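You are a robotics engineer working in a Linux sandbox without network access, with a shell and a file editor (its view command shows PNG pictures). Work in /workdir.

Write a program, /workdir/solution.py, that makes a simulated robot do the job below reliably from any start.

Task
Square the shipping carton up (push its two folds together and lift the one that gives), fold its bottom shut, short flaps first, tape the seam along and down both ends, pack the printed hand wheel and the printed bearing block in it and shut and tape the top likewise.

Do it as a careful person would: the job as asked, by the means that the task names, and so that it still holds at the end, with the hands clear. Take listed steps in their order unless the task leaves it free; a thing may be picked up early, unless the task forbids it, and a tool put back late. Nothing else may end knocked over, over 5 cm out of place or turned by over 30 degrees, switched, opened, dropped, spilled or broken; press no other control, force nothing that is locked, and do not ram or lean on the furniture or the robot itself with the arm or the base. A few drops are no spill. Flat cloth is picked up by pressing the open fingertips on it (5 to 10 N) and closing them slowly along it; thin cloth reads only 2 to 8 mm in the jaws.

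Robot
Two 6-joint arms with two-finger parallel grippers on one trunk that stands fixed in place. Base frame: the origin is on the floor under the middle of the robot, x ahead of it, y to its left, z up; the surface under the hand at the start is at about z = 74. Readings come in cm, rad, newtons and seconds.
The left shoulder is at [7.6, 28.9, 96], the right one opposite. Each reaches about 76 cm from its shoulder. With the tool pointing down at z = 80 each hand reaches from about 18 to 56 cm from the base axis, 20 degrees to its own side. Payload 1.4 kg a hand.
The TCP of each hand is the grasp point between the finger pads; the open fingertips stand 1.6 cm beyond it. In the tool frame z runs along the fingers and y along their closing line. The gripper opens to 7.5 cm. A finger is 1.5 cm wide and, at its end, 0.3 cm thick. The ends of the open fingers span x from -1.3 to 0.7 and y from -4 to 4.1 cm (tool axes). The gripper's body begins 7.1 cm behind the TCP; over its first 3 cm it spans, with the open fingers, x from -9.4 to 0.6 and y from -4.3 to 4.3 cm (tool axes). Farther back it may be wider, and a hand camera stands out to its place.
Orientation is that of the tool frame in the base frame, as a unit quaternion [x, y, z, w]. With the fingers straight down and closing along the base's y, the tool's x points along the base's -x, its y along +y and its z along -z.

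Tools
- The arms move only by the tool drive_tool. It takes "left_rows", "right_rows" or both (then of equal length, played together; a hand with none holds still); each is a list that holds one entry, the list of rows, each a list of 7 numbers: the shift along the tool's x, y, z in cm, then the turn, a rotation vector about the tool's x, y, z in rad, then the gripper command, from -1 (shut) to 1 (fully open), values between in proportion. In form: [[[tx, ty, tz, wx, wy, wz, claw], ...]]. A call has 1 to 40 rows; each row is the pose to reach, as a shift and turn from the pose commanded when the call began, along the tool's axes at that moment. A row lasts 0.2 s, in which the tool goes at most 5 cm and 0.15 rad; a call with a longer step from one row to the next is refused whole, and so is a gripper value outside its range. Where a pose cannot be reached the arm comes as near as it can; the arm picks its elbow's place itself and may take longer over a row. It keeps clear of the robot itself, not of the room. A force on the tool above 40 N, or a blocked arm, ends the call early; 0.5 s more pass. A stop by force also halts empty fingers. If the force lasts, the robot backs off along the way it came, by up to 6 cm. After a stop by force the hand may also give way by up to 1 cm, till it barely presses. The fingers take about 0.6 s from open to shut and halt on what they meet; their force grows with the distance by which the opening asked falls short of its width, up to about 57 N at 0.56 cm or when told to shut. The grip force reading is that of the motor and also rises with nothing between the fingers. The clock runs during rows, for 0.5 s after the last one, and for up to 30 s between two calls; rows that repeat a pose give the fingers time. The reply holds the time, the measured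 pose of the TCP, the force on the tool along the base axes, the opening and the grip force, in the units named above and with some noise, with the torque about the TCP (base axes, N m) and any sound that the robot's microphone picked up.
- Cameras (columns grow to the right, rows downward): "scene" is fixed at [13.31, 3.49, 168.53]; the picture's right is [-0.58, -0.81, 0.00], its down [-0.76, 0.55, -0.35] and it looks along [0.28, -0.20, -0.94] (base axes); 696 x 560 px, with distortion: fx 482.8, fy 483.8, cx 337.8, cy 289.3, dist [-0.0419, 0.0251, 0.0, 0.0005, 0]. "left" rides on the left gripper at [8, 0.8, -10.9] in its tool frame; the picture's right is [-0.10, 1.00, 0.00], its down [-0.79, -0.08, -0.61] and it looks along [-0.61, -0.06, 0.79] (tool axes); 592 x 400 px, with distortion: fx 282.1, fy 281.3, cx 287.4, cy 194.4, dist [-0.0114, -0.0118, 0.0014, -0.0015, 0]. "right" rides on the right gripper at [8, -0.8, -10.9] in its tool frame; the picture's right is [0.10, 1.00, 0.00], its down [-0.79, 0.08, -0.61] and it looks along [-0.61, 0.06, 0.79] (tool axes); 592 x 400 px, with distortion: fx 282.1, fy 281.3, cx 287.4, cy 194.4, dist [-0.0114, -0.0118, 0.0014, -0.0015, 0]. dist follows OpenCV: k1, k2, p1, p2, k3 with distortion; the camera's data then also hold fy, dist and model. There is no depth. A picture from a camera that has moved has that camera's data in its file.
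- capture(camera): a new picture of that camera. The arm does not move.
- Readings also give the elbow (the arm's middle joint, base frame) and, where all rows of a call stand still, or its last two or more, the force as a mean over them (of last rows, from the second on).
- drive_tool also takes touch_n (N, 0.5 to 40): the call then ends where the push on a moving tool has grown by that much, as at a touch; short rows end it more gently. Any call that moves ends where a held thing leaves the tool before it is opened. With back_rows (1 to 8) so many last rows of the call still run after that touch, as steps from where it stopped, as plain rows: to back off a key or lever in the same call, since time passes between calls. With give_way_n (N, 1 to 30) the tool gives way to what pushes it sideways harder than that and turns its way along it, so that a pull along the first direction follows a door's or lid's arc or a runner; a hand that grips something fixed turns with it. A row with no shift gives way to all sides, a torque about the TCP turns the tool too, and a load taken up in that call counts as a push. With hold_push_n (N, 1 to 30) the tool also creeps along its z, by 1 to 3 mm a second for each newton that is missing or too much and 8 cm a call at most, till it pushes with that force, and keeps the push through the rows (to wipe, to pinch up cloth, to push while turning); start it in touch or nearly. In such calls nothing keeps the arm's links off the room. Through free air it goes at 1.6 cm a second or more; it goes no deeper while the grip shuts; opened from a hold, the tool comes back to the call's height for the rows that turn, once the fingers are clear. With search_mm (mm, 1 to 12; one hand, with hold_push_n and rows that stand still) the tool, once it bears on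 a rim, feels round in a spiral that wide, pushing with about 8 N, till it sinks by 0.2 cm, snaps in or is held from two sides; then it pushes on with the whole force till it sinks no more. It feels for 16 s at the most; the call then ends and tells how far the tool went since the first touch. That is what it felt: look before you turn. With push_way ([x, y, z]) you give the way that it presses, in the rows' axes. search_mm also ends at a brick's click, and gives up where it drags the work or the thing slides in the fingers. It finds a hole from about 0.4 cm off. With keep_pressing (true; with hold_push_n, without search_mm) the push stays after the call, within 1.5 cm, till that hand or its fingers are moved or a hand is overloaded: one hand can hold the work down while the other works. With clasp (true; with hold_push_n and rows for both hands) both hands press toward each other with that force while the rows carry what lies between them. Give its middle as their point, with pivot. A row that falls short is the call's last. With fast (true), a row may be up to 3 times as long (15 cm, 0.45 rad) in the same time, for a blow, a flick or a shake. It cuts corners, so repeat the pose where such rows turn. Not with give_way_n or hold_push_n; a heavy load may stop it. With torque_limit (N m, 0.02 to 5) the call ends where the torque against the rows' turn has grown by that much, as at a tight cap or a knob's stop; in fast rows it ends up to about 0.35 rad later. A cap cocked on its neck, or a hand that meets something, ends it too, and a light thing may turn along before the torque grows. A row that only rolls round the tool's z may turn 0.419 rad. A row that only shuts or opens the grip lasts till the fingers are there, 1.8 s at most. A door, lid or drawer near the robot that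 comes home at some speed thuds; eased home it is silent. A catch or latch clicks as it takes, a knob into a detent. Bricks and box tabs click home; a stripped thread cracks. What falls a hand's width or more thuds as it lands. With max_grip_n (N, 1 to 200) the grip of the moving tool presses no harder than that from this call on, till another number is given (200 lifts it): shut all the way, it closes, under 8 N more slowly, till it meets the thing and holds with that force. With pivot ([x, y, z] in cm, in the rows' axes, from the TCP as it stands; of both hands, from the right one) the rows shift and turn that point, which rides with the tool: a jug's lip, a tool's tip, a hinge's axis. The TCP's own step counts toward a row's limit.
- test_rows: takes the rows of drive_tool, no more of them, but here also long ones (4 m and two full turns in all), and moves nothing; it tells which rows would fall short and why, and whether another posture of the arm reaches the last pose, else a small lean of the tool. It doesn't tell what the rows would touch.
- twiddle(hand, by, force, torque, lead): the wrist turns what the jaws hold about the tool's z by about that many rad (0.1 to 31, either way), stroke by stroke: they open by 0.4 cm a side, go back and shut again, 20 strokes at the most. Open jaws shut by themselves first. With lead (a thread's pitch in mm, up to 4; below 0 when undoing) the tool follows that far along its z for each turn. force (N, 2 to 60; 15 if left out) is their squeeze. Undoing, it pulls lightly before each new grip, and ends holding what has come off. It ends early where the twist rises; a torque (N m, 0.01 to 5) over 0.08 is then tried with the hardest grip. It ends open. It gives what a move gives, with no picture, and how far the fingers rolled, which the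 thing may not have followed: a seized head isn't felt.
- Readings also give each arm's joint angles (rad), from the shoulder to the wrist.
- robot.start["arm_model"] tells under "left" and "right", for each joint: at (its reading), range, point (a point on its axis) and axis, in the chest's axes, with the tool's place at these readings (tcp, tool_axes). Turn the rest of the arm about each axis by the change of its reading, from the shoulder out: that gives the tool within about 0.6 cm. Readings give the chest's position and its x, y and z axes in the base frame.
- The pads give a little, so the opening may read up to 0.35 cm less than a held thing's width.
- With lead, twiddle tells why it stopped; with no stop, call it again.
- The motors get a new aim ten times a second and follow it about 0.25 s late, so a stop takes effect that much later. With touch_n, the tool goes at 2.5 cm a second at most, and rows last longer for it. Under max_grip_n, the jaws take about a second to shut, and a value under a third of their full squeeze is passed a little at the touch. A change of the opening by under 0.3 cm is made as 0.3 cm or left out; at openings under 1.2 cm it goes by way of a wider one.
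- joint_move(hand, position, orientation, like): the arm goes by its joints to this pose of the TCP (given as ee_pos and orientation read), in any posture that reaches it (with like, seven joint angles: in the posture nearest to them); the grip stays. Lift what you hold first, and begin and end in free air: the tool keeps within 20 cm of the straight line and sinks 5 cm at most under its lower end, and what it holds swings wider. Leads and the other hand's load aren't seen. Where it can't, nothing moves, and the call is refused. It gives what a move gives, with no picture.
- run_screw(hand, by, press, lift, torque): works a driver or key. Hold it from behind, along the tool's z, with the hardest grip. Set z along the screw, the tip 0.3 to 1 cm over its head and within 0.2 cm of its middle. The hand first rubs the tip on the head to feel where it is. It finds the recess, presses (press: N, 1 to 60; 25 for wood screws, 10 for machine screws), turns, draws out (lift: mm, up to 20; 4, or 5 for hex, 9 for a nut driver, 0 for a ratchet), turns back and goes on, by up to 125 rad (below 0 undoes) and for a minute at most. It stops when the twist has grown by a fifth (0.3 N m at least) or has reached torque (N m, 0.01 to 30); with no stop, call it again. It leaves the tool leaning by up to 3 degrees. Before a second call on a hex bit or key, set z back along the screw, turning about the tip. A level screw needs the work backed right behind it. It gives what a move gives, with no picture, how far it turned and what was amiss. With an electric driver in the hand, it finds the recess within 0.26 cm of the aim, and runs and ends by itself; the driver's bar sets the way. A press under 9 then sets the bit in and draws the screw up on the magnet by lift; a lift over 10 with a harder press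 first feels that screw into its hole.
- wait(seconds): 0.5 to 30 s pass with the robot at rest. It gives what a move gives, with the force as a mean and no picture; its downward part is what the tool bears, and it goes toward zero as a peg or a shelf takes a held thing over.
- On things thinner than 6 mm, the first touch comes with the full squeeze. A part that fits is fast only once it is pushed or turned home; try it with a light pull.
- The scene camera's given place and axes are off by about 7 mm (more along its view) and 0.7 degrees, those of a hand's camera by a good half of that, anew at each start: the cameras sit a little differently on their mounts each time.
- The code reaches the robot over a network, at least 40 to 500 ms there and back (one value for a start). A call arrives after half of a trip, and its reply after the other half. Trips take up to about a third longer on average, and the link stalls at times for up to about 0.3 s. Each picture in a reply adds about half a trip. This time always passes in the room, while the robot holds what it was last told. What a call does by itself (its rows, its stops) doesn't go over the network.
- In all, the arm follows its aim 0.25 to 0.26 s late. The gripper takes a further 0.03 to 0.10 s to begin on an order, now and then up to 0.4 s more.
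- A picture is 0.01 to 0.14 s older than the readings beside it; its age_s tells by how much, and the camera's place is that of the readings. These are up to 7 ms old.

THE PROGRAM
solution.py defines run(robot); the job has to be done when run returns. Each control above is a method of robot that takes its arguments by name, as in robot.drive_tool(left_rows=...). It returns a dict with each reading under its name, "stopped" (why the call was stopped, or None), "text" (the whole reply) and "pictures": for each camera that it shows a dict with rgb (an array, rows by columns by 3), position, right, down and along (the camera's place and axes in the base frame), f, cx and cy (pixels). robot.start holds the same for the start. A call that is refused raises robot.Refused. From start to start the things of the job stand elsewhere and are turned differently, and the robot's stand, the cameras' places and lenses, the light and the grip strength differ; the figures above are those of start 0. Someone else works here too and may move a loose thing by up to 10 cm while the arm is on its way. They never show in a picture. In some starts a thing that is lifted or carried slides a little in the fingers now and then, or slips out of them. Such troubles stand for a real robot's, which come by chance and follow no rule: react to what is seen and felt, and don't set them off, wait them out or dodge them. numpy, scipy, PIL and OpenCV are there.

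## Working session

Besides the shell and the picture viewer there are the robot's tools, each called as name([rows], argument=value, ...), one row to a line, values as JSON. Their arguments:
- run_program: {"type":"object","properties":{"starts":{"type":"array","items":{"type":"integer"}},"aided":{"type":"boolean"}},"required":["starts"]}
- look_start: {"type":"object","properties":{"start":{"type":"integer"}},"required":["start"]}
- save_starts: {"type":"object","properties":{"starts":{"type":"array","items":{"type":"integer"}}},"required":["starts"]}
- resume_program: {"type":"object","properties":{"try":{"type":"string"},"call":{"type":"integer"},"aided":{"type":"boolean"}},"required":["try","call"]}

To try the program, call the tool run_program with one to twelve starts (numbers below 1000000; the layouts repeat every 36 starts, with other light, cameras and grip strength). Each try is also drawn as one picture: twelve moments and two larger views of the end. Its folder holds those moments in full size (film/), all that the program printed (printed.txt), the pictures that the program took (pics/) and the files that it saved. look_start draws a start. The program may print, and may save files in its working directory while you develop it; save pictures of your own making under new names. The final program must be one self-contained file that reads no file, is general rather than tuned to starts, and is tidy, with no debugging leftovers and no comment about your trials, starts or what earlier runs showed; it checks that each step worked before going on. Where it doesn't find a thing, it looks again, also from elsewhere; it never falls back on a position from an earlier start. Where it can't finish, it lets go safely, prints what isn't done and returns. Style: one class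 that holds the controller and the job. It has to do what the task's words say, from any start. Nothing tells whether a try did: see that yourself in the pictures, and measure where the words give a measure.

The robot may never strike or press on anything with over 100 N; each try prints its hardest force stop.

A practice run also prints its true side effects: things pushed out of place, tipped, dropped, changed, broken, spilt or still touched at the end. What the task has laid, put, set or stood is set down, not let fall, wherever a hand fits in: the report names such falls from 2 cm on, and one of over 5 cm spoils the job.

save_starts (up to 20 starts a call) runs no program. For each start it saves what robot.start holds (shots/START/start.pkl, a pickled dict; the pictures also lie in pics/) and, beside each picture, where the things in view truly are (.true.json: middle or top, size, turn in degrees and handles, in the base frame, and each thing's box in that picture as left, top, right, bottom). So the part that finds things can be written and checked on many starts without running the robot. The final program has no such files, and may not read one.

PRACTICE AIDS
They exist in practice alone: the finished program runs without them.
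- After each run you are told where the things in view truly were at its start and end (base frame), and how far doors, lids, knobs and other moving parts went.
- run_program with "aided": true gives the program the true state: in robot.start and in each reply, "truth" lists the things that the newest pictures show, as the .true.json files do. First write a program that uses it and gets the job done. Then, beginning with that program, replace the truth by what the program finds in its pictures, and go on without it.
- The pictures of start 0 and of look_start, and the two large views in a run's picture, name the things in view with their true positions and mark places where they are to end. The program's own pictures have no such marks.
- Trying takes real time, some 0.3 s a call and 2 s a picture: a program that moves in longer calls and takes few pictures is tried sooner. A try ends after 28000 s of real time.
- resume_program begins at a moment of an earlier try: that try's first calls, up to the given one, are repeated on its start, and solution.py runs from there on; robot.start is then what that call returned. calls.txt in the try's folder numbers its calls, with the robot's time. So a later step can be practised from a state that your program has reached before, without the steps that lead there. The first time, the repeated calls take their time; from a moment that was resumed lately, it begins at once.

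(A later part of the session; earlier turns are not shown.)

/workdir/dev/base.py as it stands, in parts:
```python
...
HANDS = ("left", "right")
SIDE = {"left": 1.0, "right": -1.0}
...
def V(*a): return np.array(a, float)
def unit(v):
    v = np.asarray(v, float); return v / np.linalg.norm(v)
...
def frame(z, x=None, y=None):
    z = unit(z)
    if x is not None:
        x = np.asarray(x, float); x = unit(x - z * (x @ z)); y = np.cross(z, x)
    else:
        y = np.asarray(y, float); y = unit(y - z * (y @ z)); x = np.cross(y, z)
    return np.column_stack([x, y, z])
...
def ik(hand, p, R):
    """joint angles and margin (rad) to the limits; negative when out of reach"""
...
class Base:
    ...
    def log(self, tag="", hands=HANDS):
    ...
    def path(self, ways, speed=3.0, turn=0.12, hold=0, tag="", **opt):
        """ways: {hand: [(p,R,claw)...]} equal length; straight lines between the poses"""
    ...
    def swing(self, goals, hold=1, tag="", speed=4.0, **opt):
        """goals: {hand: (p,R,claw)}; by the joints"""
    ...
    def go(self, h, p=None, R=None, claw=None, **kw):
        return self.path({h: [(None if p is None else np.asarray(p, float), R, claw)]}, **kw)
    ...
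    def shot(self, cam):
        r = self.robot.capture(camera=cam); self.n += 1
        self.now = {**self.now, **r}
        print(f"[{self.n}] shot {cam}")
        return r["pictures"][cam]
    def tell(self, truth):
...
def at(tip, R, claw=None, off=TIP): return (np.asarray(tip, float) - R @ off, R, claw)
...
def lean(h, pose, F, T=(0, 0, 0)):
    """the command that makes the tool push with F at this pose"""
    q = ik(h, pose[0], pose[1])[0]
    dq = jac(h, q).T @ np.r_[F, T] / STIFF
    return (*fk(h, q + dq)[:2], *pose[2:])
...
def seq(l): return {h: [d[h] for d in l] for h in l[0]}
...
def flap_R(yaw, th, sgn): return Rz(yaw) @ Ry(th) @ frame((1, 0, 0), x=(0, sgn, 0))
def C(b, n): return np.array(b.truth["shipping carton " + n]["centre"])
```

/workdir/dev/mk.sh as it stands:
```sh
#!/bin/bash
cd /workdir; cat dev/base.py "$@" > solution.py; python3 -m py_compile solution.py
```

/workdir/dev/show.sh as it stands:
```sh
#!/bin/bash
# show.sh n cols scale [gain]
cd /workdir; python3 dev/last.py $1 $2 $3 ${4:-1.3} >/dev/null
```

```bash
cd /workdir; ls runs; ls runs/023_start27 runs/023_start27/pics runs/023_start27/film; cat dev/last.py; tail -30 runs/023_start27/printed.txt; cat shots/27/pics/*scene*.true.json | head -150
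```

```text
002_start1
004_start2
005_start2
006_start27
007_start27
008_start27
009_start27
010_start27
011_start27
012_start27
013_start27
014_start27
015_start27
016_start27
017_start27
018_start27
019_start27
020_start27
021_start27
022_start27
023_start27
runs/023_start27:
calls.txt
film
film.png
pics
printed.txt
solution.py
stiff.txt

runs/023_start27/film:
00_43s.png
01_74s.png
02_104s.png
03_104s.png
04_111s.png
05_142s.png
06_142s.png
07_151s.png
08_162s.png
09_162s.png
10_164s.png
11_164s.png

runs/023_start27/pics:
053_scene.json
053_scene.png
064_scene.json
064_scene.png
import sys, cv2, numpy as np, os, glob
# usage: last.py n cols scale [gain] [run] : montage of the last n pictures of the newest run
n, cols, sc = int(sys.argv[1]), int(sys.argv[2]), float(sys.argv[3])
g = float(sys.argv[4]) if len(sys.argv) > 4 else 1
run = sys.argv[5] if len(sys.argv) > 5 else sorted(glob.glob('/workdir/runs/*_start*'), key=lambda f: int(os.path.basename(f).split('_')[0]))[-1]
fs = [f for f in sorted(glob.glob(run + '/pics/*.png')) if '/000_' not in f][-n:]
ims = []
for f in fs:
    im = np.clip(cv2.imread(f) * g, 0, 255).astype(np.uint8)
    if 'scene' in f: im = cv2.resize(im, (497, 400), interpolation=cv2.INTER_AREA) if len({('scene' in x) for x in fs}) > 1 else im
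    else: im = im[::-1, ::-1]
    im = cv2.resize(im, None, fx=sc, fy=sc, interpolation=cv2.INTER_CUBIC if sc > 1 else cv2.INTER_AREA)
    cv2.putText(im, os.path.basename(f)[:-4], (5, 20), 0, 0.6, (0, 0, 255), 2); ims.append(im)
H = max(i.shape[0] for i in ims); W = max(i.shape[1] for i in ims)
ims = [cv2.copyMakeBorder(i, 0, H - i.shape[0], 0, W - i.shape[1], 0) for i in ims]
while len(ims) % cols: ims.append(np.zeros_like(ims[0]))
cv2.imwrite('/tmp/a.png', np.vstack([np.hstack(ims[i:i + cols]) for i in range(0, len(ims), cols)]))
print(run, [os.path.basename(f) for f in fs])
[1] shot scene
      truth: C@[43.3, -8.0, 74.2] y-94.0 t0 lW=93 rW=93 bW=87 l_b=-0 r_b=0 f_b=0 b_b=0 l_t=-0 r_t=0 b_t=0 red tape gun@[46.6, -44.1, 76.9] y10.0 t0
[2]  t=144.3 
    l p=[42.48 19.28 92.74] e=[-0.13  0.06 -0.14] er=[0.1 0.2 0.1] F=[ 0.3 -0.8 -0.2] w=0.0 g=44.3
      truth: C@[43.3, -8.0, 74.2] y-94.0 t0 rW=93 lW=93 bW=87 r_b=0 l_b=-0 b_b=0 f_b=0 r_t=0 l_t=-0 b_t=0 red tape gun@[46.6, -44.1, 76.9] y10.0 t0
[3]  t=145.3 
    r p=[ 42.45 -29.2   99.16] e=[-0.09 -0.01  0.06] er=[0. 0. 0.] F=[-4.2  1.9 -0.7] w=0.0 g=44.1
      truth: C@[43.3, -8.0, 74.2] y-94.0 t0 lW=93 rW=93 bW=87 l_b=-0 r_b=0 b_b=0 f_b=0 r_t=0 l_t=-0 b_t=0 red tape gun@[46.6, -44.1, 76.9] y10.0 t0
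[4]  t=149.7 
    r p=[ 31.91 -22.02 101.  ] e=[-0.09 -0.02  0.  ] er=[ 0.1  0.3 -0.1] F=[ 0.3  0.6 -0.3] w=5.6 g=0.1
      truth: C@[43.3, -8.0, 74.2] y-94.0 t0 lW=93 rW=93 bW=87 r_b=0 b_b=0 l_b=-0 f_b=0 l_t=-0 r_t=0 b_t=0 red tape gun@[46.6, -44.1, 76.9] y10.0 t0
[5]  t=151.3 
    r p=[ 25.76 -10.96  98.95] e=[-0.24 -0.   -0.05] er=[0.1 0.2 0.2] F=[ 1.7 -4.   0.2] w=5.6 g=0.1
      truth: C@[43.3, -8.0, 74.2] y-94.0 t0 lW=93 bW=87 rW=93 b_b=0 l_b=-0 r_b=0 f_b=0 l_t=-0 b_t=0 r_t=0 red tape gun@[46.6, -44.1, 76.9] y10.0 t0
[6]  t=153.7 
    r p=[ 33.25 -10.67  90.62] e=[-0.11 -0.06  0.06] er=[ 0.1 -0.2  0. ] F=[ 0.1 -0.3 -1.7] w=5.6 g=0.1
      truth: C@[43.3, -8.0, 74.2] y-94.0 t0 bW=87 rW=93 lW=93 b_b=0 r_b=0 f_b=0 l_b=-0 b_t=0 r_t=0 l_t=-0 red tape gun@[46.6, -44.1, 76.9] y10.0 t0
[7]  t=157.4 
    r p=[ 33.26 -10.65  90.9 ] e=[-0.1  -0.04  0.34] er=[ 1.9 -1.3 -0.8] F=[ 1.5 -0.5  0.8] w=0.31 g=28.7
      truth: C@[43.3, -7.9, 74.2] y-95.0 t1 bW=88 rW=92 lW=92 b_b=-9 r_b=0 f_b=0 l_b=-0 b_t=0 r_t=0 l_t=-0 red tape gun@[46.6, -44.1, 76.9] y10.0 t0
[8]  t=161.6 
    r p=[ 46.42 -13.14 100.14] e=[-0.17 -0.14  0.04] er=[-0.1 -0.  -0. ] F=[-5.7 -3.1 -4. ] w=0.28 g=28.5
      truth: C@[34.0, -8.8, 86.7] y-90.0 t74 bW=92 rW=88 lW=88 b_b=-1 r_b=0 f_b=0 l_b=-0 b_t=0 r_t=0 l_t=-0 red tape gun@[46.6, -44.1, 76.9] y10.0 t0
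[9]  t=163.8 
    r p=[ 50.19 -12.8   96.37] e=[0.08 0.2  0.15] er=[ 0.8 -0.7 -0.4] F=[-4.  -2.1  0.1] w=0.28 g=28.3
      truth: C@[35.7, -9.0, 86.4] y-91.0 t88 bW=88 rW=92 lW=92 b_b=6 r_b=0 f_b=0 l_b=-0 b_t=0 r_t=0 l_t=-0 red tape gun@[46.6, -44.1, 76.9] y10.0 t0
[10] shot scene
{"time_s": 0.0, "things": [{"name": "shipping carton", "centre": [43.2, -5.5, 74.2], "size": [21.0, 9.6, 0.4], "yaw": -90.0, "tilt": 0, "foot_top_z": [74.0, 74.3]}, {"name": "printed hand wheel", "centre": [33.0, 9.2, 75.5], "size": [5.1, 5.1, 3.0], "yaw": 38.0, "tilt": 0, "foot_top_z": [74.0, 77.0], "box": [289, 356, 317, 384]}, {"name": "shipping carton inside", "top": [39.0, -5.5, 81.8], "size": [19.8, 13.8], "yaw": -90.0}, {"name": "printed bearing block", "centre": [57.3, 16.7, 75.7], "size": [7.2, 2.8, 3.4], "yaw": 49.0, "tilt": 0, "foot_top_z": [74.0, 77.4], "box": [202, 272, 239, 294]}, {"name": "shipping carton back bottom flap", "centre": [34.6, -20.5, 75.1], "handles": [[31.6, -23.9, 75.1]], "moves": "turns", "axis": [0.0, -1.0, 0.0], "pivot": [38.4, -20.5, 75.1], "now": 0.0, "shut_open": [90.0, 0.0], "box": [378, 265, 484, 338]}, {"name": "shipping carton front bottom flap", "centre": [34.6, -5.5, 74.2], "handles": [[31.6, -2.1, 74.2]], "moves": "turns", "axis": [0.0, 1.0, 0.0], "pivot": [38.4, -5.5, 74.2], "now": 0.0, "shut_open": [90.0, 0.0], "box": [328, 307, 418, 371]}, {"name": "shipping carton left bottom flap", "centre": [35.0, -2.5, 74.8], "handles": [[32.0, -4.9, 74.9]], "moves": "turns", "axis": [0.0, -1.0, 0.03], "pivot": [38.8, -2.5, 74.8], "now": 0.0, "shut_open": [90.0, 0.0], "box": [311, 305, 392, 369]}, {"name": "shipping carton back wall", "centre": [43.2, -20.5, 75.1], "moves": "turns", "axis": [-1.0, 0.0, 0.0], "pivot": [43.2, -31.0, 74.9], "now": 178.0, "shut_open":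 [90.0, 0.0], "box": [355, 256, 467, 307]}, {"name": "shipping carton left wall", "centre": [43.2, -2.5, 74.8], "moves": "turns", "axis": [-1.0, 0.0, 0.0], "pivot": [43.2, -10.0, 74.9], "now": 2.0, "shut_open": [90.0, 0.0], "box": [291, 268, 376, 337]}, {"name": "shipping carton back top flap", "centre": [51.8, -20.5, 75.1], "handles": [[54.8, -20.5, 75.1]], "moves": "turns", "axis": [0.0, 1.0, 0.0], "pivot": [48.0, -20.5, 75.1], "now": 0.0, "shut_open": [90.0, 0.0], "box": [341, 217, 399, 266]}, {"name": "shipping carton front top flap", "centre": [51.8, -5.5, 74.2], "handles": [[54.8, -5.5, 74.2]], "moves": "turns", "axis": [0.0, -1.0, 0.0], "pivot": [48.0, -5.5, 74.2], "now": 0.0, "shut_open": [90.0, 0.0], "box": [276, 238, 356, 297]}, {"name": "shipping carton left top flap", "centre": [51.4, -2.5, 74.8], "handles": [[54.4, -2.5, 74.8]], "moves": "turns", "axis": [0.0, 1.0, -0.03], "pivot": [47.6, -2.5, 74.8], "now": 0.0, "shut_open": [90.0, 0.0], "box": [277, 239, 355, 299]}, {"name": "red tape gun", "centre": [46.6, -44.1, 76.9], "size": [30.7, 12.5, 5.8], "yaw": 10.0, "tilt": 0, "foot_top_z": [74.0, 79.8], "handles": [[37.7, -47.4, 76.9]], "box": [465, 134, 546, 231]}]}
```

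View /workdir/runs/023_start27/film.png

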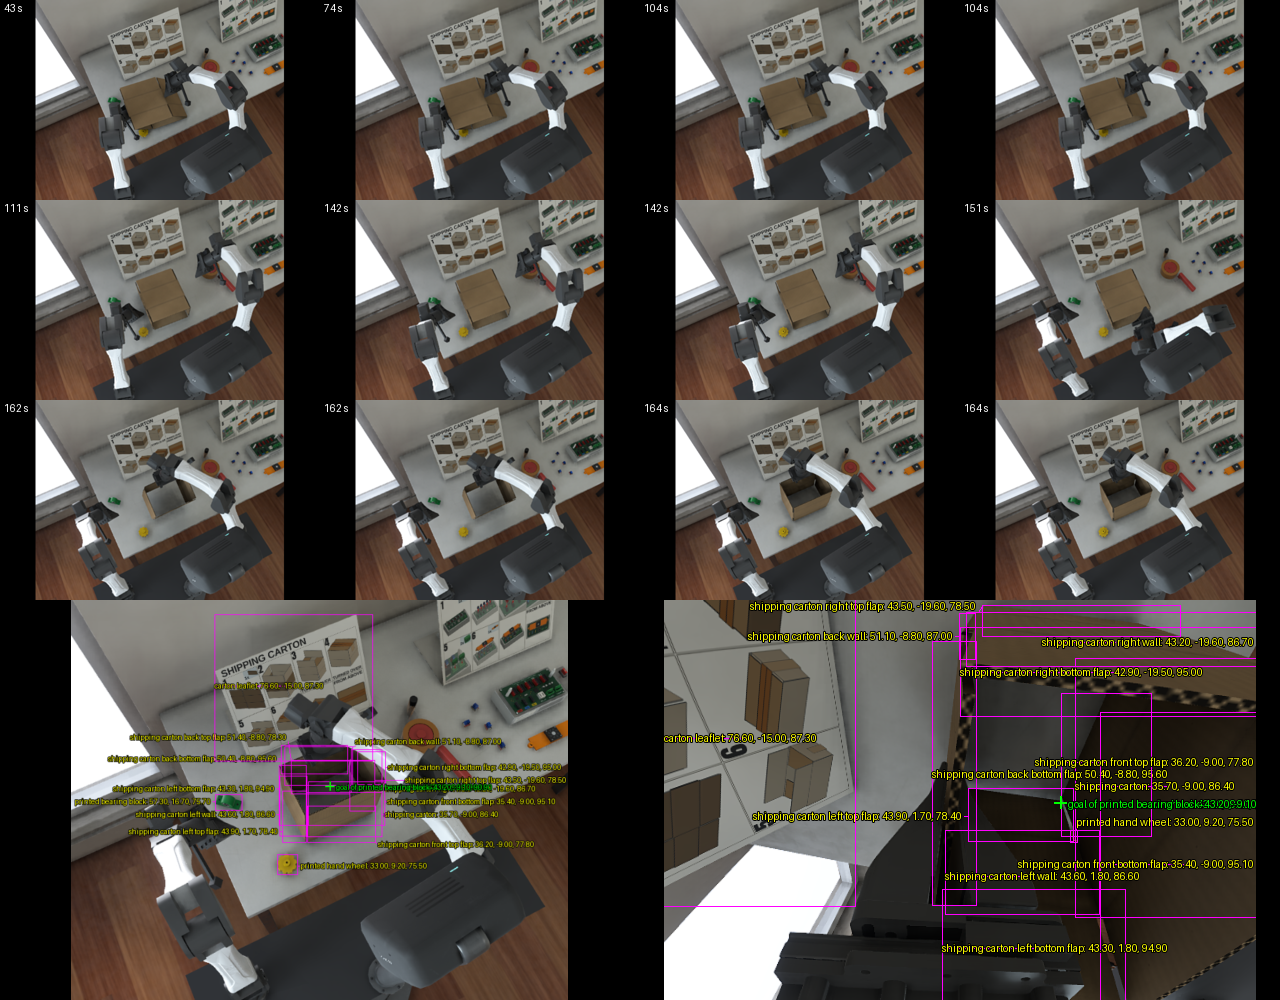

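View /workdir/start0/pics/000_scene.png

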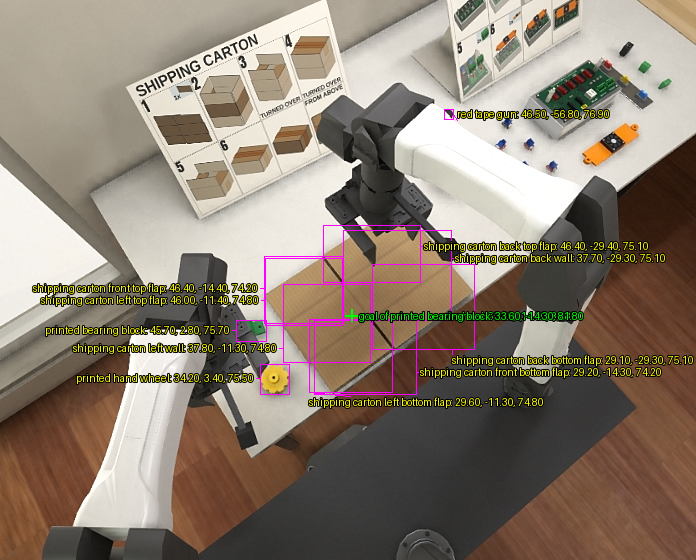

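```bash
cd /workdir; cat >> dev/base.py <<'EOF'
Z = V(0, 0, 1)
def push_R(n_in, tilt):
    """fingers lean toward n_in, camera on the outer side"""
    t = np.radians(tilt); z = n_in * np.sin(t) - Z * np.cos(t)
    return frame(z, x=-n_in)
def fold_pose(h, hinge, n_in, a, r, tilt, M=0.25, claw=1.0, off=V(0, 0, 1.6), gap=0.5):
    t = np.radians(a); along = n_in * np.sin(t) + Z * np.cos(t); n = n_in * np.cos(t) - Z * np.sin(t)
    pose = at(hinge + r * along - n * gap, push_R(n_in, tilt), claw, off)
    F = n * M / r * 100
    return lean(h, pose, F, np.cross(pose[1] @ off / 100, F))
def walls(b):
    w = {n: C(b, n + " wall") for n in ("left", "right", "back") if "shipping carton " + n + " wall" in b.truth}
    w["front"] = np.array(b.truth["shipping carton"]["centre"]); return w
EOF
cat > dev/e9.py <<'EOF'
def run(robot):
    b = Base(robot); b.claw["right"]=-1; b.claw["left"]=-1; b.shot("scene"); b.tell(b.now["truth"])
    b.go("right", claw=0.2, hold=3)
    p,R=b.aim["right"]
    b.path({"right":[(p+V(-0.8,0,3),flap_R(0,76,-1),None),(p+V(-2,0,5.5),flap_R(0,68,-1),None),(p+V(-4,-14,7),flap_R(0,55,-1),None)]},speed=1.5)
    b.shot("scene"); b.tell(b.now["truth"])
    w=walls(b); print(w)
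    ey=unit((w["left"]-w["right"])*V(1,1,0)); c=(w["left"]+w["right"])/2; c[2]=91.0
    H={h:c+SIDE[h]*ey*10.68 for h in HANDS}; N={h:-SIDE[h]*ey for h in HANDS}
    def P(a,r,t,M,gap=.6): return {h:fold_pose(h,H[h],N[h],a,r,t,M,gap=gap) for h in HANDS}
    b.swing(P(0,5.8,50,0,gap=5))
    b.path(seq([P(0,5.8,50,0,gap=1),P(10,5.8,50,.08),P(25,5.8,50,.15),P(45,5.6,45,.22)]),speed=1,hold=1); b.shot("scene")
    b.path(seq([P(60,5.3,40,.24),P(75,5,35,.25),P(90,4.5,32,.26)]),speed=1,hold=1); b.shot("scene")
    b.path(seq([P(105,4.2,30,.27),P(120,4,27,.28),P(135,4,25,.3)]),speed=1,hold=1); b.shot("scene")
    b.path(seq([P(150,4,22,.3)]),speed=1,hold=1); b.shot("scene");b.shot("left")
EOF
dev/mk.sh dev/e9.py; cat > /tmp/t.py <<'EOF'
import sys; sys.path.insert(0,'/workdir/dev')
from base import *
c=V(43.4,-8.9,91); ey=V(0,1,0)
for a,r,t,M,g in [(0,5.8,50,0,5),(0,5.8,50,0,1),(45,5.6,45,.22,.6),(90,4.5,32,.26,.6),(135,4,25,.3,.6),(150,4,22,.3,.6)]:
    for h in HANDS:
        p=fold_pose(h,c+SIDE[h]*ey*10.68,-SIDE[h]*ey,a,r,t,M,gap=g); print(a,h,p[0],ik(h,p[0],p[1]))
p=V(50.1,-13,96.2)
for d,t in ((V(-0.8,0,3),76),(V(-2,0,5.5),68),(V(-4,-14,7),55)): print(ik("right",p+d,flap_R(0,t,-1)))
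EOF
python3 /tmp/t.py
```

```text
0 left [43.4   8.01 97.83] (array([ 0.31,  0.37,  1.51,  0.91,  0.75, -1.11]), np.float64(0.626312365492623))
0 right [ 43.4  -25.81  97.83] (array([-0.15,  0.47,  1.36,  1.49,  0.71, -1.8 ]), np.float64(0.04235199084493724))
0 left [43.4   4.01 97.83] (array([ 0.41,  0.4 ,  1.47,  0.82,  0.79, -0.98]), np.float64(0.7122478210378299))
0 right [ 43.4  -21.81  97.83] (array([-0.05,  0.41,  1.43,  1.35,  0.7 , -1.64]), np.float64(0.1859021662582956))
45 left [43.3  -0.94 96.46] (array([ 0.53,  0.51,  1.35,  0.81,  0.9 , -0.88]), np.float64(0.7252302830194247))
45 right [ 43.32 -16.84  96.51] (array([ 0.11,  0.38,  1.51,  1.15,  0.78, -1.41]), np.float64(0.3902140997334964))
90 left [42.94 -1.06 92.26] (array([ 0.62,  0.67,  1.17,  0.99,  1.15, -0.87]), np.float64(0.5410428181159237))
90 right [ 43.11 -16.51  92.48] (array([ 0.24,  0.41,  1.55,  1.06,  1.06, -1.29]), np.float64(0.4783942983671705))
135 left [42.42  1.97 89.2 ] (array([ 0.63,  0.73,  1.16,  1.08,  1.31, -0.88]), np.float64(0.4512605826246081))
135 right [ 42.8  -19.18  89.48] (array([ 0.25,  0.44,  1.6 ,  1.03,  1.25, -1.29]), np.float64(0.5067416149365651))
150 left [42.38  2.95 88.69] (array([ 0.64,  0.75,  1.15,  1.12,  1.36, -0.89]), np.float64(0.4156118390428496))
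150 right [ 42.78 -20.11  88.93] (array([ 0.26,  0.45,  1.61,  1.03,  1.32, -1.28]), np.float64(0.507002408637593))
(array([ 0.5 ,  0.68,  0.88,  1.36,  1.69, -1.08]), np.float64(0.17696972516173304))
(array([ 0.54,  0.5 ,  1.12,  1.19,  1.76, -1.07]), np.float64(0.34335227427500725))
(array([ 0.24,  0.  ,  1.79,  0.75,  1.71, -1.37]), np.float64(0.6840079958787617))
```

resume_program(try="runs/023_start27", call=43, aided=true)

```text
start 27: the program ran to its end; ended at 182 s after 14 calls; force stops 0; side effects: post carton left bottom is still touched; post carton right bottom is still touched; post carton front bottom is still touched; picture: runs/024_start27/film.png
truly, at the start (base frame, cm): shipping carton middle [43.2, -5.5, 74.2], turned -90.0 degrees; printed hand wheel middle [33.0, 9.2, 75.5], turned 38.0 degrees; shipping carton inside top [39.0, -5.5, 81.8], turned -90.0 degrees; printed bearing block middle [57.3, 16.7, 75.7], turned 49.0 degrees; shipping carton back bottom flap middle [34.6, -20.5, 75.1], turned to 0.0 degrees (shut 90.0, open 0.0); shipping carton front bottom flap middle [34.6, -5.5, 74.2], turned to 0.0 degrees (shut 90.0, open 0.0); shipping carton left bottom flap middle [35.0, -2.5, 74.8], turned to 0.0 degrees (shut 90.0, open 0.0); shipping carton back wall middle [43.2, -20.5, 75.1], turned to 178.0 degrees (shut 90.0, open 0.0); shipping carton left wall middle [43.2, -2.5, 74.8], turned to 2.0 degrees (shut 90.0, open 0.0); shipping carton back top flap middle [51.8, -20.5, 75.1], turned to 0.0 degrees (shut 90.0, open 0.0); shipping carton front top flap middle [51.8, -5.5, 74.2], turned to 0.0 degrees (shut 90.0, open 0.0); shipping carton left top flap middle [51.4, -2.5, 74.8], turned to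 0.0 degrees (shut 90.0, open 0.0); red tape gun middle [46.6, -44.1, 76.9], turned 10.0 degrees
truly, at the end (base frame, cm): shipping carton middle [35.5, -9.4, 86.4], turned -90.0 degrees; printed hand wheel middle [33.0, 9.2, 75.5], turned 38.0 degrees; shipping carton inside top [43.2, -9.4, 90.6], turned -90.0 degrees; printed bearing block middle [57.3, 16.7, 75.7], turned 49.0 degrees; shipping carton right bottom flap middle [43.3, -19.3, 87.2], turned to 161.7 degrees (shut 90.0, open 0.0); shipping carton left bottom flap middle [43.2, -0.4, 87.2], turned to 160.6 degrees (shut 90.0, open 0.0); shipping carton right wall middle [43.2, -20.5, 86.4], turned to 86.8 degrees (shut 90.0, open 0.0); shipping carton left wall middle [43.2, 0.9, 86.4], turned to 86.8 degrees (shut 90.0, open 0.0); shipping carton right top flap middle [43.2, -20.5, 78.2], turned to 0.0 degrees (shut 90.0, open 0.0); shipping carton left top flap middle [43.3, 0.9, 78.2], turned to -0.0 degrees (shut 90.0, open 0.0); shipping carton back wall middle [50.9, -10.2, 86.4], turned to 93.2 degrees (shut 90.0, open 0.0); shipping carton front bottom flap middle [35.4, -9.4, 95.0], turned to -2.1 degrees (shut 90.0, open 0.0); shipping carton back bottom flap middle [50.8, -10.2, 95.0], turned to 1.2 degrees (shut 90.0, open 0.0); shipping carton front top flap middle [35.7, -9.4, 77.8], turned to 1.9 degrees (shut 90.0, open 0.0); shipping carton back top flap middle [50.9, -10.2, 77.8], turned to 0.1 degrees (shut 90.0, open 0.0); red tape gun middle [46.6, -44.1, 76.9], turned 10.0 degrees
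truly, parts that move: shipping carton back bottom flap turns from 90 (shut) to 0 (open) degrees: 0 at the start, -9 to 6.2 on the way, 1.2 at the end; shipping carton front bottom flap turns from 90 (shut) to 0 (open) degrees: 0 at the start, -2.1 to 0.3 on the way, -2.1 at the end; shipping carton left bottom flap turns from 90 (shut) to 0 (open) degrees: 0 at the start, 0 to 160.6 on the way, 160.6 at the end; shipping carton back wall turns from 90 (shut) to 0 (open) degrees: 178 at the start, 87.3 to 178 on the way, 93.2 at the end; shipping carton left wall turns from 90 (shut) to 0 (open) degrees: 2 at the start, 2 to 92.7 on the way, 86.8 at the end; shipping carton back top flap turns from 90 (shut) to 0 (open) degrees: 0 at the start, 0 to 0.1 on the way, 0.1 at the end; shipping carton front top flap turns from 90 (shut) to 0 (open) degrees: 0 at the start, 0 to 2.6 on the way, 1.9 at the end; shipping carton left top flap turns from 90 (shut) to 0 (open) degrees: 0 at the start, 0 to 0 on the way, -0 at the end
.49] e=[ 0.02 -0.22  0.15] er=[-0.8  0.9  0.2] F=[2.9 2.1 2.7] w=4.45 g=0.1
      truth: C@[35.6, -9.0, 86.4] y-91.0 t90 lW=92 rW=92 bW=88 r_b=0 l_b=-0 b_b=1 f_b=0 l_t=-0 r_t=0 b_t=0 f_t=2 red tape gun@[46.6, -44.1, 76.9] y10.0 t0
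[4] shot scene
      truth: C@[35.6, -9.0, 86.4] y-91.0 t90 lW=92 rW=92 bW=88 r_b=0 l_b=-0 b_b=1 f_b=0 l_t=-0 r_t=0 b_t=0 f_t=2 red tape gun@[46.6, -44.1, 76.9] y10.0 t0
{'left': array([43.5,  1.8, 86.4]), 'right': array([ 43. , -19.6,  86.4]), 'back': array([50.9, -8.8, 86.4]), 'front': array([35.6, -9. , 86.4])}
[5]  t=173.2 
    l p=[43.64  7.89 97.92] e=[-0.   -0.11  0.09] er=[-0.6 -0.2 -0.3] F=[ 0.  -0.8  0.2] w=7.5 g=0.1
    r p=[ 42.86 -26.1   97.97] e=[ 0.   -0.3   0.14] er=[-1.   0.6  0.5] F=[ 4.6 -1.2 -0.2] w=7.45 g=0.1
      truth: C@[35.6, -9.0, 86.4] y-91.0 t90 lW=92 rW=92 bW=88 l_b=-0 r_b=0 b_b=1 f_b=0 l_t=-0 r_t=0 b_t=0 f_t=2 red tape gun@[46.6, -44.1, 76.9] y10.0 t0
[6]  t=176.4 
    l p=[43.41 -0.55 96.42] e=[ 0.07  0.39 -0.04] er=[ 0.6 -0.7 -0.1] F=[-3.   5.7  0.5] w=7.5 g=0.0
    r p=[ 43.02 -17.5   96.48] e=[ 0.04 -0.65 -0.04] er=[-1.9  0.3  0.4] F=[ 0.7 -3.4  2.5] w=7.45 g=0.0
      truth: C@[35.6, -9.5, 86.4] y-89.0 t90 rW=90 lW=90 bW=90 r_b=40 l_b=43 b_b=1 f_b=0 r_t=0 l_t=-0 b_t=0 f_t=1 red tape gun@[46.6, -44.1, 76.9] y10.0 t0
[7] shot scene
[8]  t=178.7 
    l p=[43.57 -2.24 93.08] e=[ 0.59 -1.17  0.82] er=[-3.3 -1.7 -0.6] F=[-2.8  0.7  2.5] w=7.5 g=0.0
    r p=[ 43.02 -15.84  93.08] e=[0.25 0.67 0.6 ] er=[ 2.3 -1.1  1.9] F=[-3.9  1.1  3.3] w=7.45 g=0.0
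      truth: C@[35.6, -9.5, 86.4] y-89.0 t90 rW=90 lW=90 bW=90 r_b=88 l_b=89 b_b=1 f_b=0 r_t=0 l_t=-0 f_t=1 b_t=0 red tape gun@[46.6, -44.1, 76.9] y10.0 t0
[9] shot scene
[10]  t=180.8 
    l p=[43.03  0.24 89.74] e=[ 0.49 -1.71  0.53] er=[-4.4 -1.4  0.2] F=[ 1.1 -4.6  4.2] w=7.5 g=0.0
    r p=[ 42.45 -18.09  89.93] e=[0.09 1.09 0.46] er=[ 3.4 -0.1  1.3] F=[0.6 3.5 4. ] w=7.45 g=0.0
      truth: C@[35.6, -9.4, 86.4] y-90.0 t90 lW=87 rW=87 bW=93 r_b=143 l_b=151 f_b=-2 b_b=1 r_t=0 l_t=-0 f_t=2 b_t=0 red tape gun@[46.6, -44.1, 76.9] y10.0 t0
[11] shot scene
[12]  t=182.1 
    l p=[42.99  0.76 89.4 ] e=[ 0.47 -2.17  0.7 ] er=[-5.5 -1.3  0.1] F=[ 1.7 -5.7  8.8] w=7.48 g=0.1
    r p=[ 42.29 -18.92  89.3 ] e=[-0.03  1.2   0.38] er=[3.4 0.4 0.4] F=[-3.   3.3  2.2] w=7.45 g=0.1
      truth: C@[35.6, -9.4, 86.4] y-90.0 t90 rW=87 lW=87 bW=93 r_b=162 l_b=161 f_b=-2 b_b=1 r_t=0 l_t=-0 f_t=2 b_t=0 red tape gun@[46.6, -44.1, 76.9] y10.0 t0
[13] shot scene
[14] shot left
```

```bash
cd /workdir; cat > dev/e10.py <<'EOF'
def run(robot):
    b = Base(robot); b.shot("scene"); b.tell(b.now["truth"])
    w=walls(b); print(w)
    ey=unit((w["left"]-w["right"])*V(1,1,0)); c=(w["left"]+w["right"])/2; c[2]=90.8
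    H={h:c+SIDE[h]*ey*10.68 for h in HANDS}; N={h:-SIDE[h]*ey for h in HANDS}
    def P(a,r,t,M,gap=.6): return {h:fold_pose(h,H[h],N[h],a,r,t,M,gap=gap) for h in HANDS}
    b.path(seq([P(135,4,25,.1),P(110,4.3,28,.05),P(90,4.5,32,0),P(60,5,40,0),P(40,5.5,45,0)]),speed=1,hold=1); b.shot("scene")
    b.now=robot.wait(seconds=10); b.log("w")
    b.path(seq([P(60,5.3,40,.1),P(90,4.5,32,.15),P(120,4,27,.25),P(150,4,22,.25)]),speed=1,hold=1)
    b.now=robot.wait(seconds=15); b.log("w")
    b.path(seq([P(135,4,25,.1),P(110,4.3,28,.05),P(90,4.5,32,0),P(60,5,40,0),P(40,5.5,45,0)]),speed=1,hold=1); b.shot("scene")
    b.now=robot.wait(seconds=10); b.log("w")
    b.now=robot.wait(seconds=30); b.log("w")
EOF
dev/mk.sh dev/e10.py; dev/show.sh 6 3 0.9; tail -5 runs/024_start27/calls.txt
```

```text
53 180.8 s drive_tool
54 180.9 s capture
55 182.1 s drive_tool
56 182.2 s capture
57 182.3 s capture
```

View /tmp/a.png

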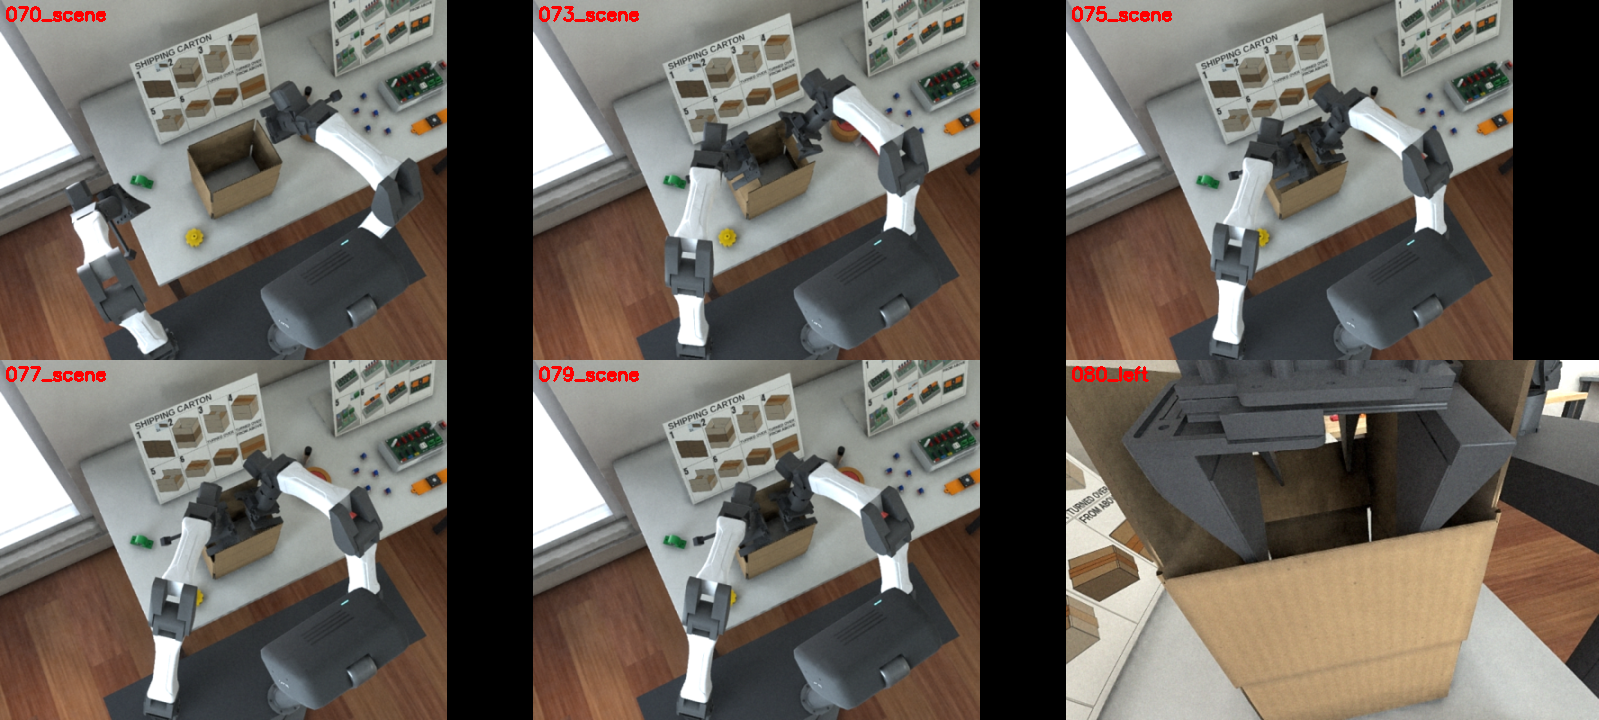

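resume_program(try="runs/024_start27", call=57, aided=true)

```text
start 27: the program ran to its end; ended at 260 s after 10 calls; force stops 0; side effects: none; picture: runs/025_start27/film.png
truly, at the start (base frame, cm): shipping carton middle [43.2, -5.5, 74.2], turned -90.0 degrees; printed hand wheel middle [33.0, 9.2, 75.5], turned 38.0 degrees; shipping carton inside top [39.0, -5.5, 81.8], turned -90.0 degrees; printed bearing block middle [57.3, 16.7, 75.7], turned 49.0 degrees; shipping carton back bottom flap middle [34.6, -20.5, 75.1], turned to 0.0 degrees (shut 90.0, open 0.0); shipping carton front bottom flap middle [34.6, -5.5, 74.2], turned to 0.0 degrees (shut 90.0, open 0.0); shipping carton left bottom flap middle [35.0, -2.5, 74.8], turned to 0.0 degrees (shut 90.0, open 0.0); shipping carton back wall middle [43.2, -20.5, 75.1], turned to 178.0 degrees (shut 90.0, open 0.0); shipping carton left wall middle [43.2, -2.5, 74.8], turned to 2.0 degrees (shut 90.0, open 0.0); shipping carton back top flap middle [51.8, -20.5, 75.1], turned to 0.0 degrees (shut 90.0, open 0.0); shipping carton front top flap middle [51.8, -5.5, 74.2], turned to 0.0 degrees (shut 90.0, open 0.0); shipping carton left top flap middle [51.4, -2.5, 74.8], turned to 0.0 degrees (shut 90.0, open 0.0); red tape gun middle [46.6, -44.1, 76.9], turned 10.0 degrees
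truly, at the end (base frame, cm): shipping carton middle [35.2, -9.4, 86.4], turned -91.0 degrees; printed hand wheel middle [33.0, 9.2, 75.5], turned 38.0 degrees; shipping carton inside top [42.9, -9.6, 90.6], turned -91.0 degrees; printed bearing block middle [57.3, 16.7, 75.7], turned 49.0 degrees; shipping carton left bottom flap middle [42.9, -3.0, 89.8], turned to 105.1 degrees (shut 90.0, open 0.0); shipping carton right bottom flap middle [42.9, -17.0, 89.8], turned to 105.6 degrees (shut 90.0, open 0.0); shipping carton left wall middle [43.2, 0.7, 86.4], turned to 87.3 degrees (shut 90.0, open 0.0); shipping carton right wall middle [42.6, -20.7, 86.4], turned to 87.3 degrees (shut 90.0, open 0.0); shipping carton front bottom flap middle [35.1, -9.4, 95.0], turned to -1.5 degrees (shut 90.0, open 0.0); shipping carton back bottom flap middle [50.5, -10.5, 95.0], turned to 1.1 degrees (shut 90.0, open 0.0); shipping carton back wall middle [50.6, -10.5, 86.4], turned to 92.7 degrees (shut 90.0, open 0.0); shipping carton left top flap middle [43.2, 0.7, 78.2], turned to -0.0 degrees (shut 90.0, open 0.0); shipping carton right top flap middle [42.6, -20.7, 78.2], turned to 0.0 degrees (shut 90.0, open 0.0); shipping carton front top flap middle [35.3, -9.5, 77.8], turned to 1.6 degrees (shut 90.0, open 0.0); shipping carton back top flap middle [50.6, -10.5, 77.8], turned to -0.7 degrees (shut 90.0, open 0.0); red tape gun middle [46.6, -44.1, 76.9], turned 10.0 degrees
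truly, parts that move: shipping carton back bottom flap turns from 90 (shut) to 0 (open) degrees: 0 at the start, 0 to 6.2 on the way, 1.1 at the end; shipping carton front bottom flap turns from 90 (shut) to 0 (open) degrees: 0 at the start, -2.1 to 0.3 on the way, -1.5 at the end; shipping carton left bottom flap turns from 90 (shut) to 0 (open) degrees: 0 at the start, 0 to 163 on the way, 105.1 at the end; shipping carton back wall turns from 90 (shut) to 0 (open) degrees: 178 at the start, 88.1 to 178 on the way, 92.7 at the end; shipping carton left wall turns from 90 (shut) to 0 (open) degrees: 2 at the start, 2 to 91.9 on the way, 87.3 at the end; shipping carton back top flap turns from 90 (shut) to 0 (open) degrees: 0 at the start, -1.6 to 0.1 on the way, -0.7 at the end; shipping carton front top flap turns from 90 (shut) to 0 (open) degrees: 0 at the start, 0 to 3.8 on the way, 1.6 at the end; shipping carton left top flap turns from 90 (shut) to 0 (open) degrees: 0 at the start, 0 to 0 on the way, -0 at the end
1] F=[ 0.3  0.4 -0.4] w=7.45 g=0.1
      truth: C@[35.3, -9.4, 86.4] y-90.0 t90 lW=87 rW=87 bW=93 l_b=95 r_b=95 f_b=-2 b_b=1 l_t=-0 r_t=0 f_t=1 b_t=0 red tape gun@[46.6, -44.1, 76.9] y10.0 t0
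[3] shot scene
[3] w t=196.3 
    l p=[42.78  0.42 95.57] e=[-0.42  1.48 -0.96] er=[ 5.7  1.4 -0. ] F=[ 1.3 -1.8  0.5] w=7.5 g=0.0
    r p=[ 43.06 -19.57  96.17] e=[-0.14 -1.03 -0.36] er=[-4.2  0.3 -0.1] F=[-0.4  0.5 -0.3] w=7.45 g=0.0
      truth: C@[35.3, -9.4, 86.4] y-90.0 t90 lW=87 rW=87 bW=93 l_b=95 r_b=95 f_b=-2 b_b=1 l_t=-0 r_t=0 f_t=1 b_t=0 red tape gun@[46.6, -44.1, 76.9] y10.0 t0
[4]  t=199.6 
    l p=[42.25  0.92 89.03] e=[-0.1  -0.65  0.48] er=[-2.3  0.7  0.7] F=[ 0.7 -7.9 12.4] w=7.5 g=0.1
    r p=[ 42.31 -19.32  89.59] e=[-0.41  1.26  0.81] er=[ 4.7  0.6 -1.7] F=[-0.1 10.3 21.5] w=7.45 g=0.1
      truth: C@[35.0, -9.4, 86.4] y-90.0 t90 lW=87 rW=87 bW=93 l_b=163 r_b=159 f_b=-2 b_b=1 l_t=-0 r_t=0 f_t=4 b_t=-2 red tape gun@[46.6, -44.1, 76.9] y10.0 t0
[4] w t=215.2 
    l p=[42.24  0.92 88.98] e=[-0.11 -0.65  0.43] er=[-2.2  0.7  0.7] F=[-0.5 -8.1 12. ] w=7.5 g=0.1
    r p=[ 42.3  -19.31  89.58] e=[-0.42  1.27  0.8 ] er=[ 4.7  0.8 -1.6] F=[ 0.7  9.7 21.3] w=7.45 g=0.1
      truth: C@[35.0, -9.4, 86.4] y-91.0 t90 lW=87 rW=87 bW=93 l_b=163 r_b=159 f_b=-2 b_b=1 l_t=-0 r_t=0 f_t=4 b_t=-2 red tape gun@[46.6, -44.1, 76.9] y10.0 t0
[5]  t=218.6 
    l p=[42.82  0.27 95.58] e=[-0.38  1.33 -0.95] er=[ 5.5  1.1 -0.3] F=[ 1.3 -1.2 -1.3] w=7.5 g=0.0
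    r p=[ 43.04 -19.61  96.15] e=[-0.16 -1.07 -0.38] er=[-4.4  0.3 -0.2] F=[ 3.7 -0.1  1. ] w=7.45 g=0.0
      truth: C@[35.2, -9.4, 86.4] y-91.0 t90 lW=87 rW=87 bW=93 l_b=105 r_b=106 f_b=-2 b_b=1 l_t=-0 r_t=0 f_t=2 b_t=-1 red tape gun@[46.6, -44.1, 76.9] y10.0 t0
[6] shot scene
[6] w t=229.3 
    l p=[42.84  0.27 95.6 ] e=[-0.36  1.33 -0.93] er=[ 5.5  1.1 -0.3] F=[ 0.5 -0.8  0.1] w=7.5 g=0.1
    r p=[ 43.02 -19.61  96.14] e=[-0.18 -1.07 -0.39] er=[-4.4  0.3 -0.2] F=[1.6 0.1 0.2] w=7.45 g=0.1
      truth: C@[35.2, -9.4, 86.4] y-91.0 t90 lW=87 rW=87 bW=93 l_b=105 r_b=106 f_b=-2 b_b=1 l_t=-0 r_t=0 f_t=2 b_t=-1 red tape gun@[46.6, -44.1, 76.9] y10.0 t0
[6] w t=259.8 
    l p=[42.87  0.29 95.66] e=[-0.33  1.35 -0.87] er=[ 5.5  1.1 -0.4] F=[ 0.  -0.2 -0.1] w=7.5 g=0.0
    r p=[ 43.02 -19.61  96.17] e=[-0.18 -1.07 -0.36] er=[-4.4  0.3 -0.1] F=[ 0.2  1.1 -0.4] w=7.45 g=0.0
      truth: C@[35.2, -9.4, 86.4] y-91.0 t90 lW=87 rW=87 bW=93 l_b=105 r_b=106 f_b=-2 b_b=1 l_t=-0 r_t=0 f_t=2 b_t=-1 red tape gun@[46.6, -44.1, 76.9] y10.0 t0
```

```bash
cd /workdir; for r in 011 012 013 014 015 016; do echo $r $(ls runs/${r}_start27/pics/*.png | xargs -n1 basename | tr '\n' ' '); done; cat dev/e3.py dev/e3b.py dev/e3c.py dev/e4.py dev/e5.py
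```

```text
011 000_left.png 000_right.png 000_scene.png 003_right.png 006_right.png 008_right.png 011_right.png 013_right.png 014_scene.png 016_left.png
012 018_left.png 021_left.png 024_left.png 026_left.png 028_left.png 031_left.png 033_left.png
013 019_left.png 022_left.png 025_left.png 027_left.png 029_left.png 032_left.png 034_left.png
014 019_left.png 024_left.png 026_left.png 028_left.png 031_left.png 034_left.png 037_left.png 039_left.png 043_left.png 045_left.png 047_left.png
015 045_scene.png 051_scene.png 052_left.png 053_right.png 055_scene.png 057_scene.png 059_scene.png 062_scene.png
016 046_scene.png 052_scene.png 053_left.png 054_right.png 056_scene.png 059_scene.png 062_scene.png 064_scene.png 066_scene.png
def run(robot):
    b = Base(robot)
    b.swing({"left": (V(30,30,96), DOWN), "right": (V(32,-46,92), DOWN)})
    c, G0 = V(46.6,-44.1,76.9), Rz(10)
    phi = 30; grip = V(-6,-1.85,-0.5)
    R = G0 @ grip_frame(phi); p = c + G0 @ grip
    b.swing({"right": (p - R[:,2]*8, R, 0.6)})
    b.shot("right")
    b.go("right", p, speed=1.5, hold=2)
    b.shot("right")
    b.go("right", claw=-1, hold=5)
    b.shot("right")
    b.go("right", p+V(0,0,14), speed=1.5, hold=3)
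    b.shot("right")
    T = gun_tool(V(48,-16,86), gun_R(0,50), grip, phi)
    print(ik("right",*T))
    b.swing({"right": T}, hold=3, speed=2.5)
    b.shot("right"); b.shot("scene")
    e = look_pose("left", V(36,8,92), V(48,-16,80), V(1,0.5,0)); print(ik("left",*e))
    b.swing({"left": e}, hold=2)
    b.shot("left")
def run(robot):
    b = Base(robot)
    phi = 30; grip = V(-6,-1.85,-0.5)
    b.aim["right"] = gun_tool(V(48,-16,86), gun_R(0,50), grip, phi)
    e = look_pose("left", V(36,8,88), V(47,-14,81), V(1,0.5,0)); print(ik("left",*e))
    b.swing({"left": e}, hold=2)
    def g(x,z,d,F=(0,0,0),**kw):
        b.path({"right":[gun_cmd(V(x,-15,z),gun_R(0,d),grip,phi,F)]},**{"hold":2,"speed":1,**kw}); print("   roller",roller_of(b.pose("right"),grip,phi))
    g(52,79,60); b.shot("left")
    g(52,76.4,60,(0,0,-5)); b.shot("left")
    g(47,76.4,60,(-1,0,-5)); b.shot("left")
    g(41,76.4,60,(-1,0,-5)); b.shot("left")
    g(38,81,60); b.shot("left")
    g(36,86,60); b.shot("left")
def run(robot):
    b = Base(robot)
    phi = 30; grip = V(-6,-1.85,-0.5)
    b.aim["right"] = gun_tool(V(48,-16,86), gun_R(0,50), grip, phi)
    e = look_pose("left", V(34,22,88), V(44,-2.5,74), V(1,0.5,0)); print(ik("left",*e))
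    b.swing({"left": e}, hold=2)
    def g(x,z,d,F=(0,0,0),y=-2.5,**kw):
        b.path({"right":[gun_cmd(V(x,y,z),gun_R(0,d),grip,phi,F)]},**{"hold":2,"speed":1,**kw}); print("   roller",roller_of(b.pose("right"),grip,phi))
    g(45,79,60)
    g(45,76.4,60,(0,0,-14)); b.shot("left")
    g(41,76.4,60,(-1,0,-14)); b.shot("left")
    g(34,76.4,60,(-1,0,-14)); b.shot("left")
    g(34,80,60); b.shot("left")
    g(46,80,35); 
    g(46,76.4,35,(0,0,-8)); b.shot("left")
    g(42,76.4,35,(-1,0,-8)); b.shot("left")
    g(42,80,35); b.shot("left")
    g(46,80,85); 
    g(46,76.4,85,(0,0,-10)); b.shot("left")
    g(41,76.4,85,(-1,0,-10)); b.shot("left")
    g(41,82,85); b.shot("left")
def run(robot):
    b = Base(robot); b.shot("scene"); b.tell(b.now["truth"])
    yaw=-4; g=V(37.4,-8.6,88.9)
    b.swing({"right":(V(30,-12,99),flap_R(yaw,25,-1),0.5)})
    b.path({"right":[(g+V(-7,.4,1),flap_R(yaw,18,-1),0.5)]},hold=1); b.shot("right")
    b.go("right", g, flap_R(yaw,12,-1), speed=1.5, hold=1); b.shot("right"); b.shot("scene")
    b.go("right", claw=-1, hold=5, max_grip_n=30); b.shot("scene")
    b.path({"right":[(V(38,-10,94),flap_R(-3,25,-1)),(V(41,-11,99.5),flap_R(0,50,-1)),(V(45,-12,101),flap_R(0,74,-1))]},speed=1.5,turn=.08,hold=2); b.shot("scene")
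    b.path({"right":[(V(47,-12,99),flap_R(0,76,-1))]},speed=1,hold=1)
    b.path({"right":[(V(49,-12,97.5),flap_R(0,76,-1))]},speed=1,hold=1)
    b.path({"right":[(V(49.7,-12,96.0),flap_R(0,78,-1))]},speed=1,hold=1); b.shot("scene")
    b.go("right", claw=0, hold=3); b.shot("scene")
    b.path({"right":[(V(48.7,-12,101.5),flap_R(0,68,-1))]},speed=1,hold=1); b.shot("scene")
import re
def run(robot):
    b = Base(robot)
    b.swing({"left":(V(35,40,95),DOWN),"right":(V(42,-25,92),Ry(-20)@DOWN)})
    p0,R0=b.aim["right"]
    first=True
    for y in (-5,-18,-30):
      for th in (10,25,45,70,90):
        s=f"y={y} th={th}:"
        for z in (79,85,91,97,104):
            R=Ry(th-90)@DOWN
            xs=[x for x in range(46,14,-1) if ik("right",V(x,y,z),R)[1]>0.0]
            if not xs: s+="   -   "; continue
            rows=[[*map(float,R0.T@(V(x,y,z)-p0)),*map(float,Rot.from_matrix(R0.T@R).as_rotvec()),0.0] for x in xs]
            t=robot.test_rows(right_rows=[rows])["text"]
            m=re.search(r"rows? (\d+)[^;]*?(robot|itself|meet)",t)
            if first and m: print(t); first=False
            if m:
                x=xs[int(m.group(1))-1]; cam=V(x,y,z)+R@V(8,-.8,-10.9)
                s+=f" | z{z} x{x} cam({cam[0]:.0f},{cam[2]:.0f})"
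            else: s+=f" | z{z} ok{xs[-1]}"
        print(s)
```

```bash
cd /workdir; python3 - <<'EOF'
import cv2, numpy as np
fs=["011_start27/pics/003_right.png","011_start27/pics/016_left.png","012_start27/pics/018_left.png","013_start27/pics/025_left.png"]
ims=[cv2.resize(np.clip(cv2.imread("runs/"+f)[::-1,::-1]*1.3,0,255).astype(np.uint8),None,fx=1.5,fy=1.5,interpolation=cv2.INTER_CUBIC) for f in fs]
cv2.imwrite("/tmp/a.png",np.vstack([np.hstack(ims[:2]),np.hstack(ims[2:])]))
EOF
```

```text
(no output)
```

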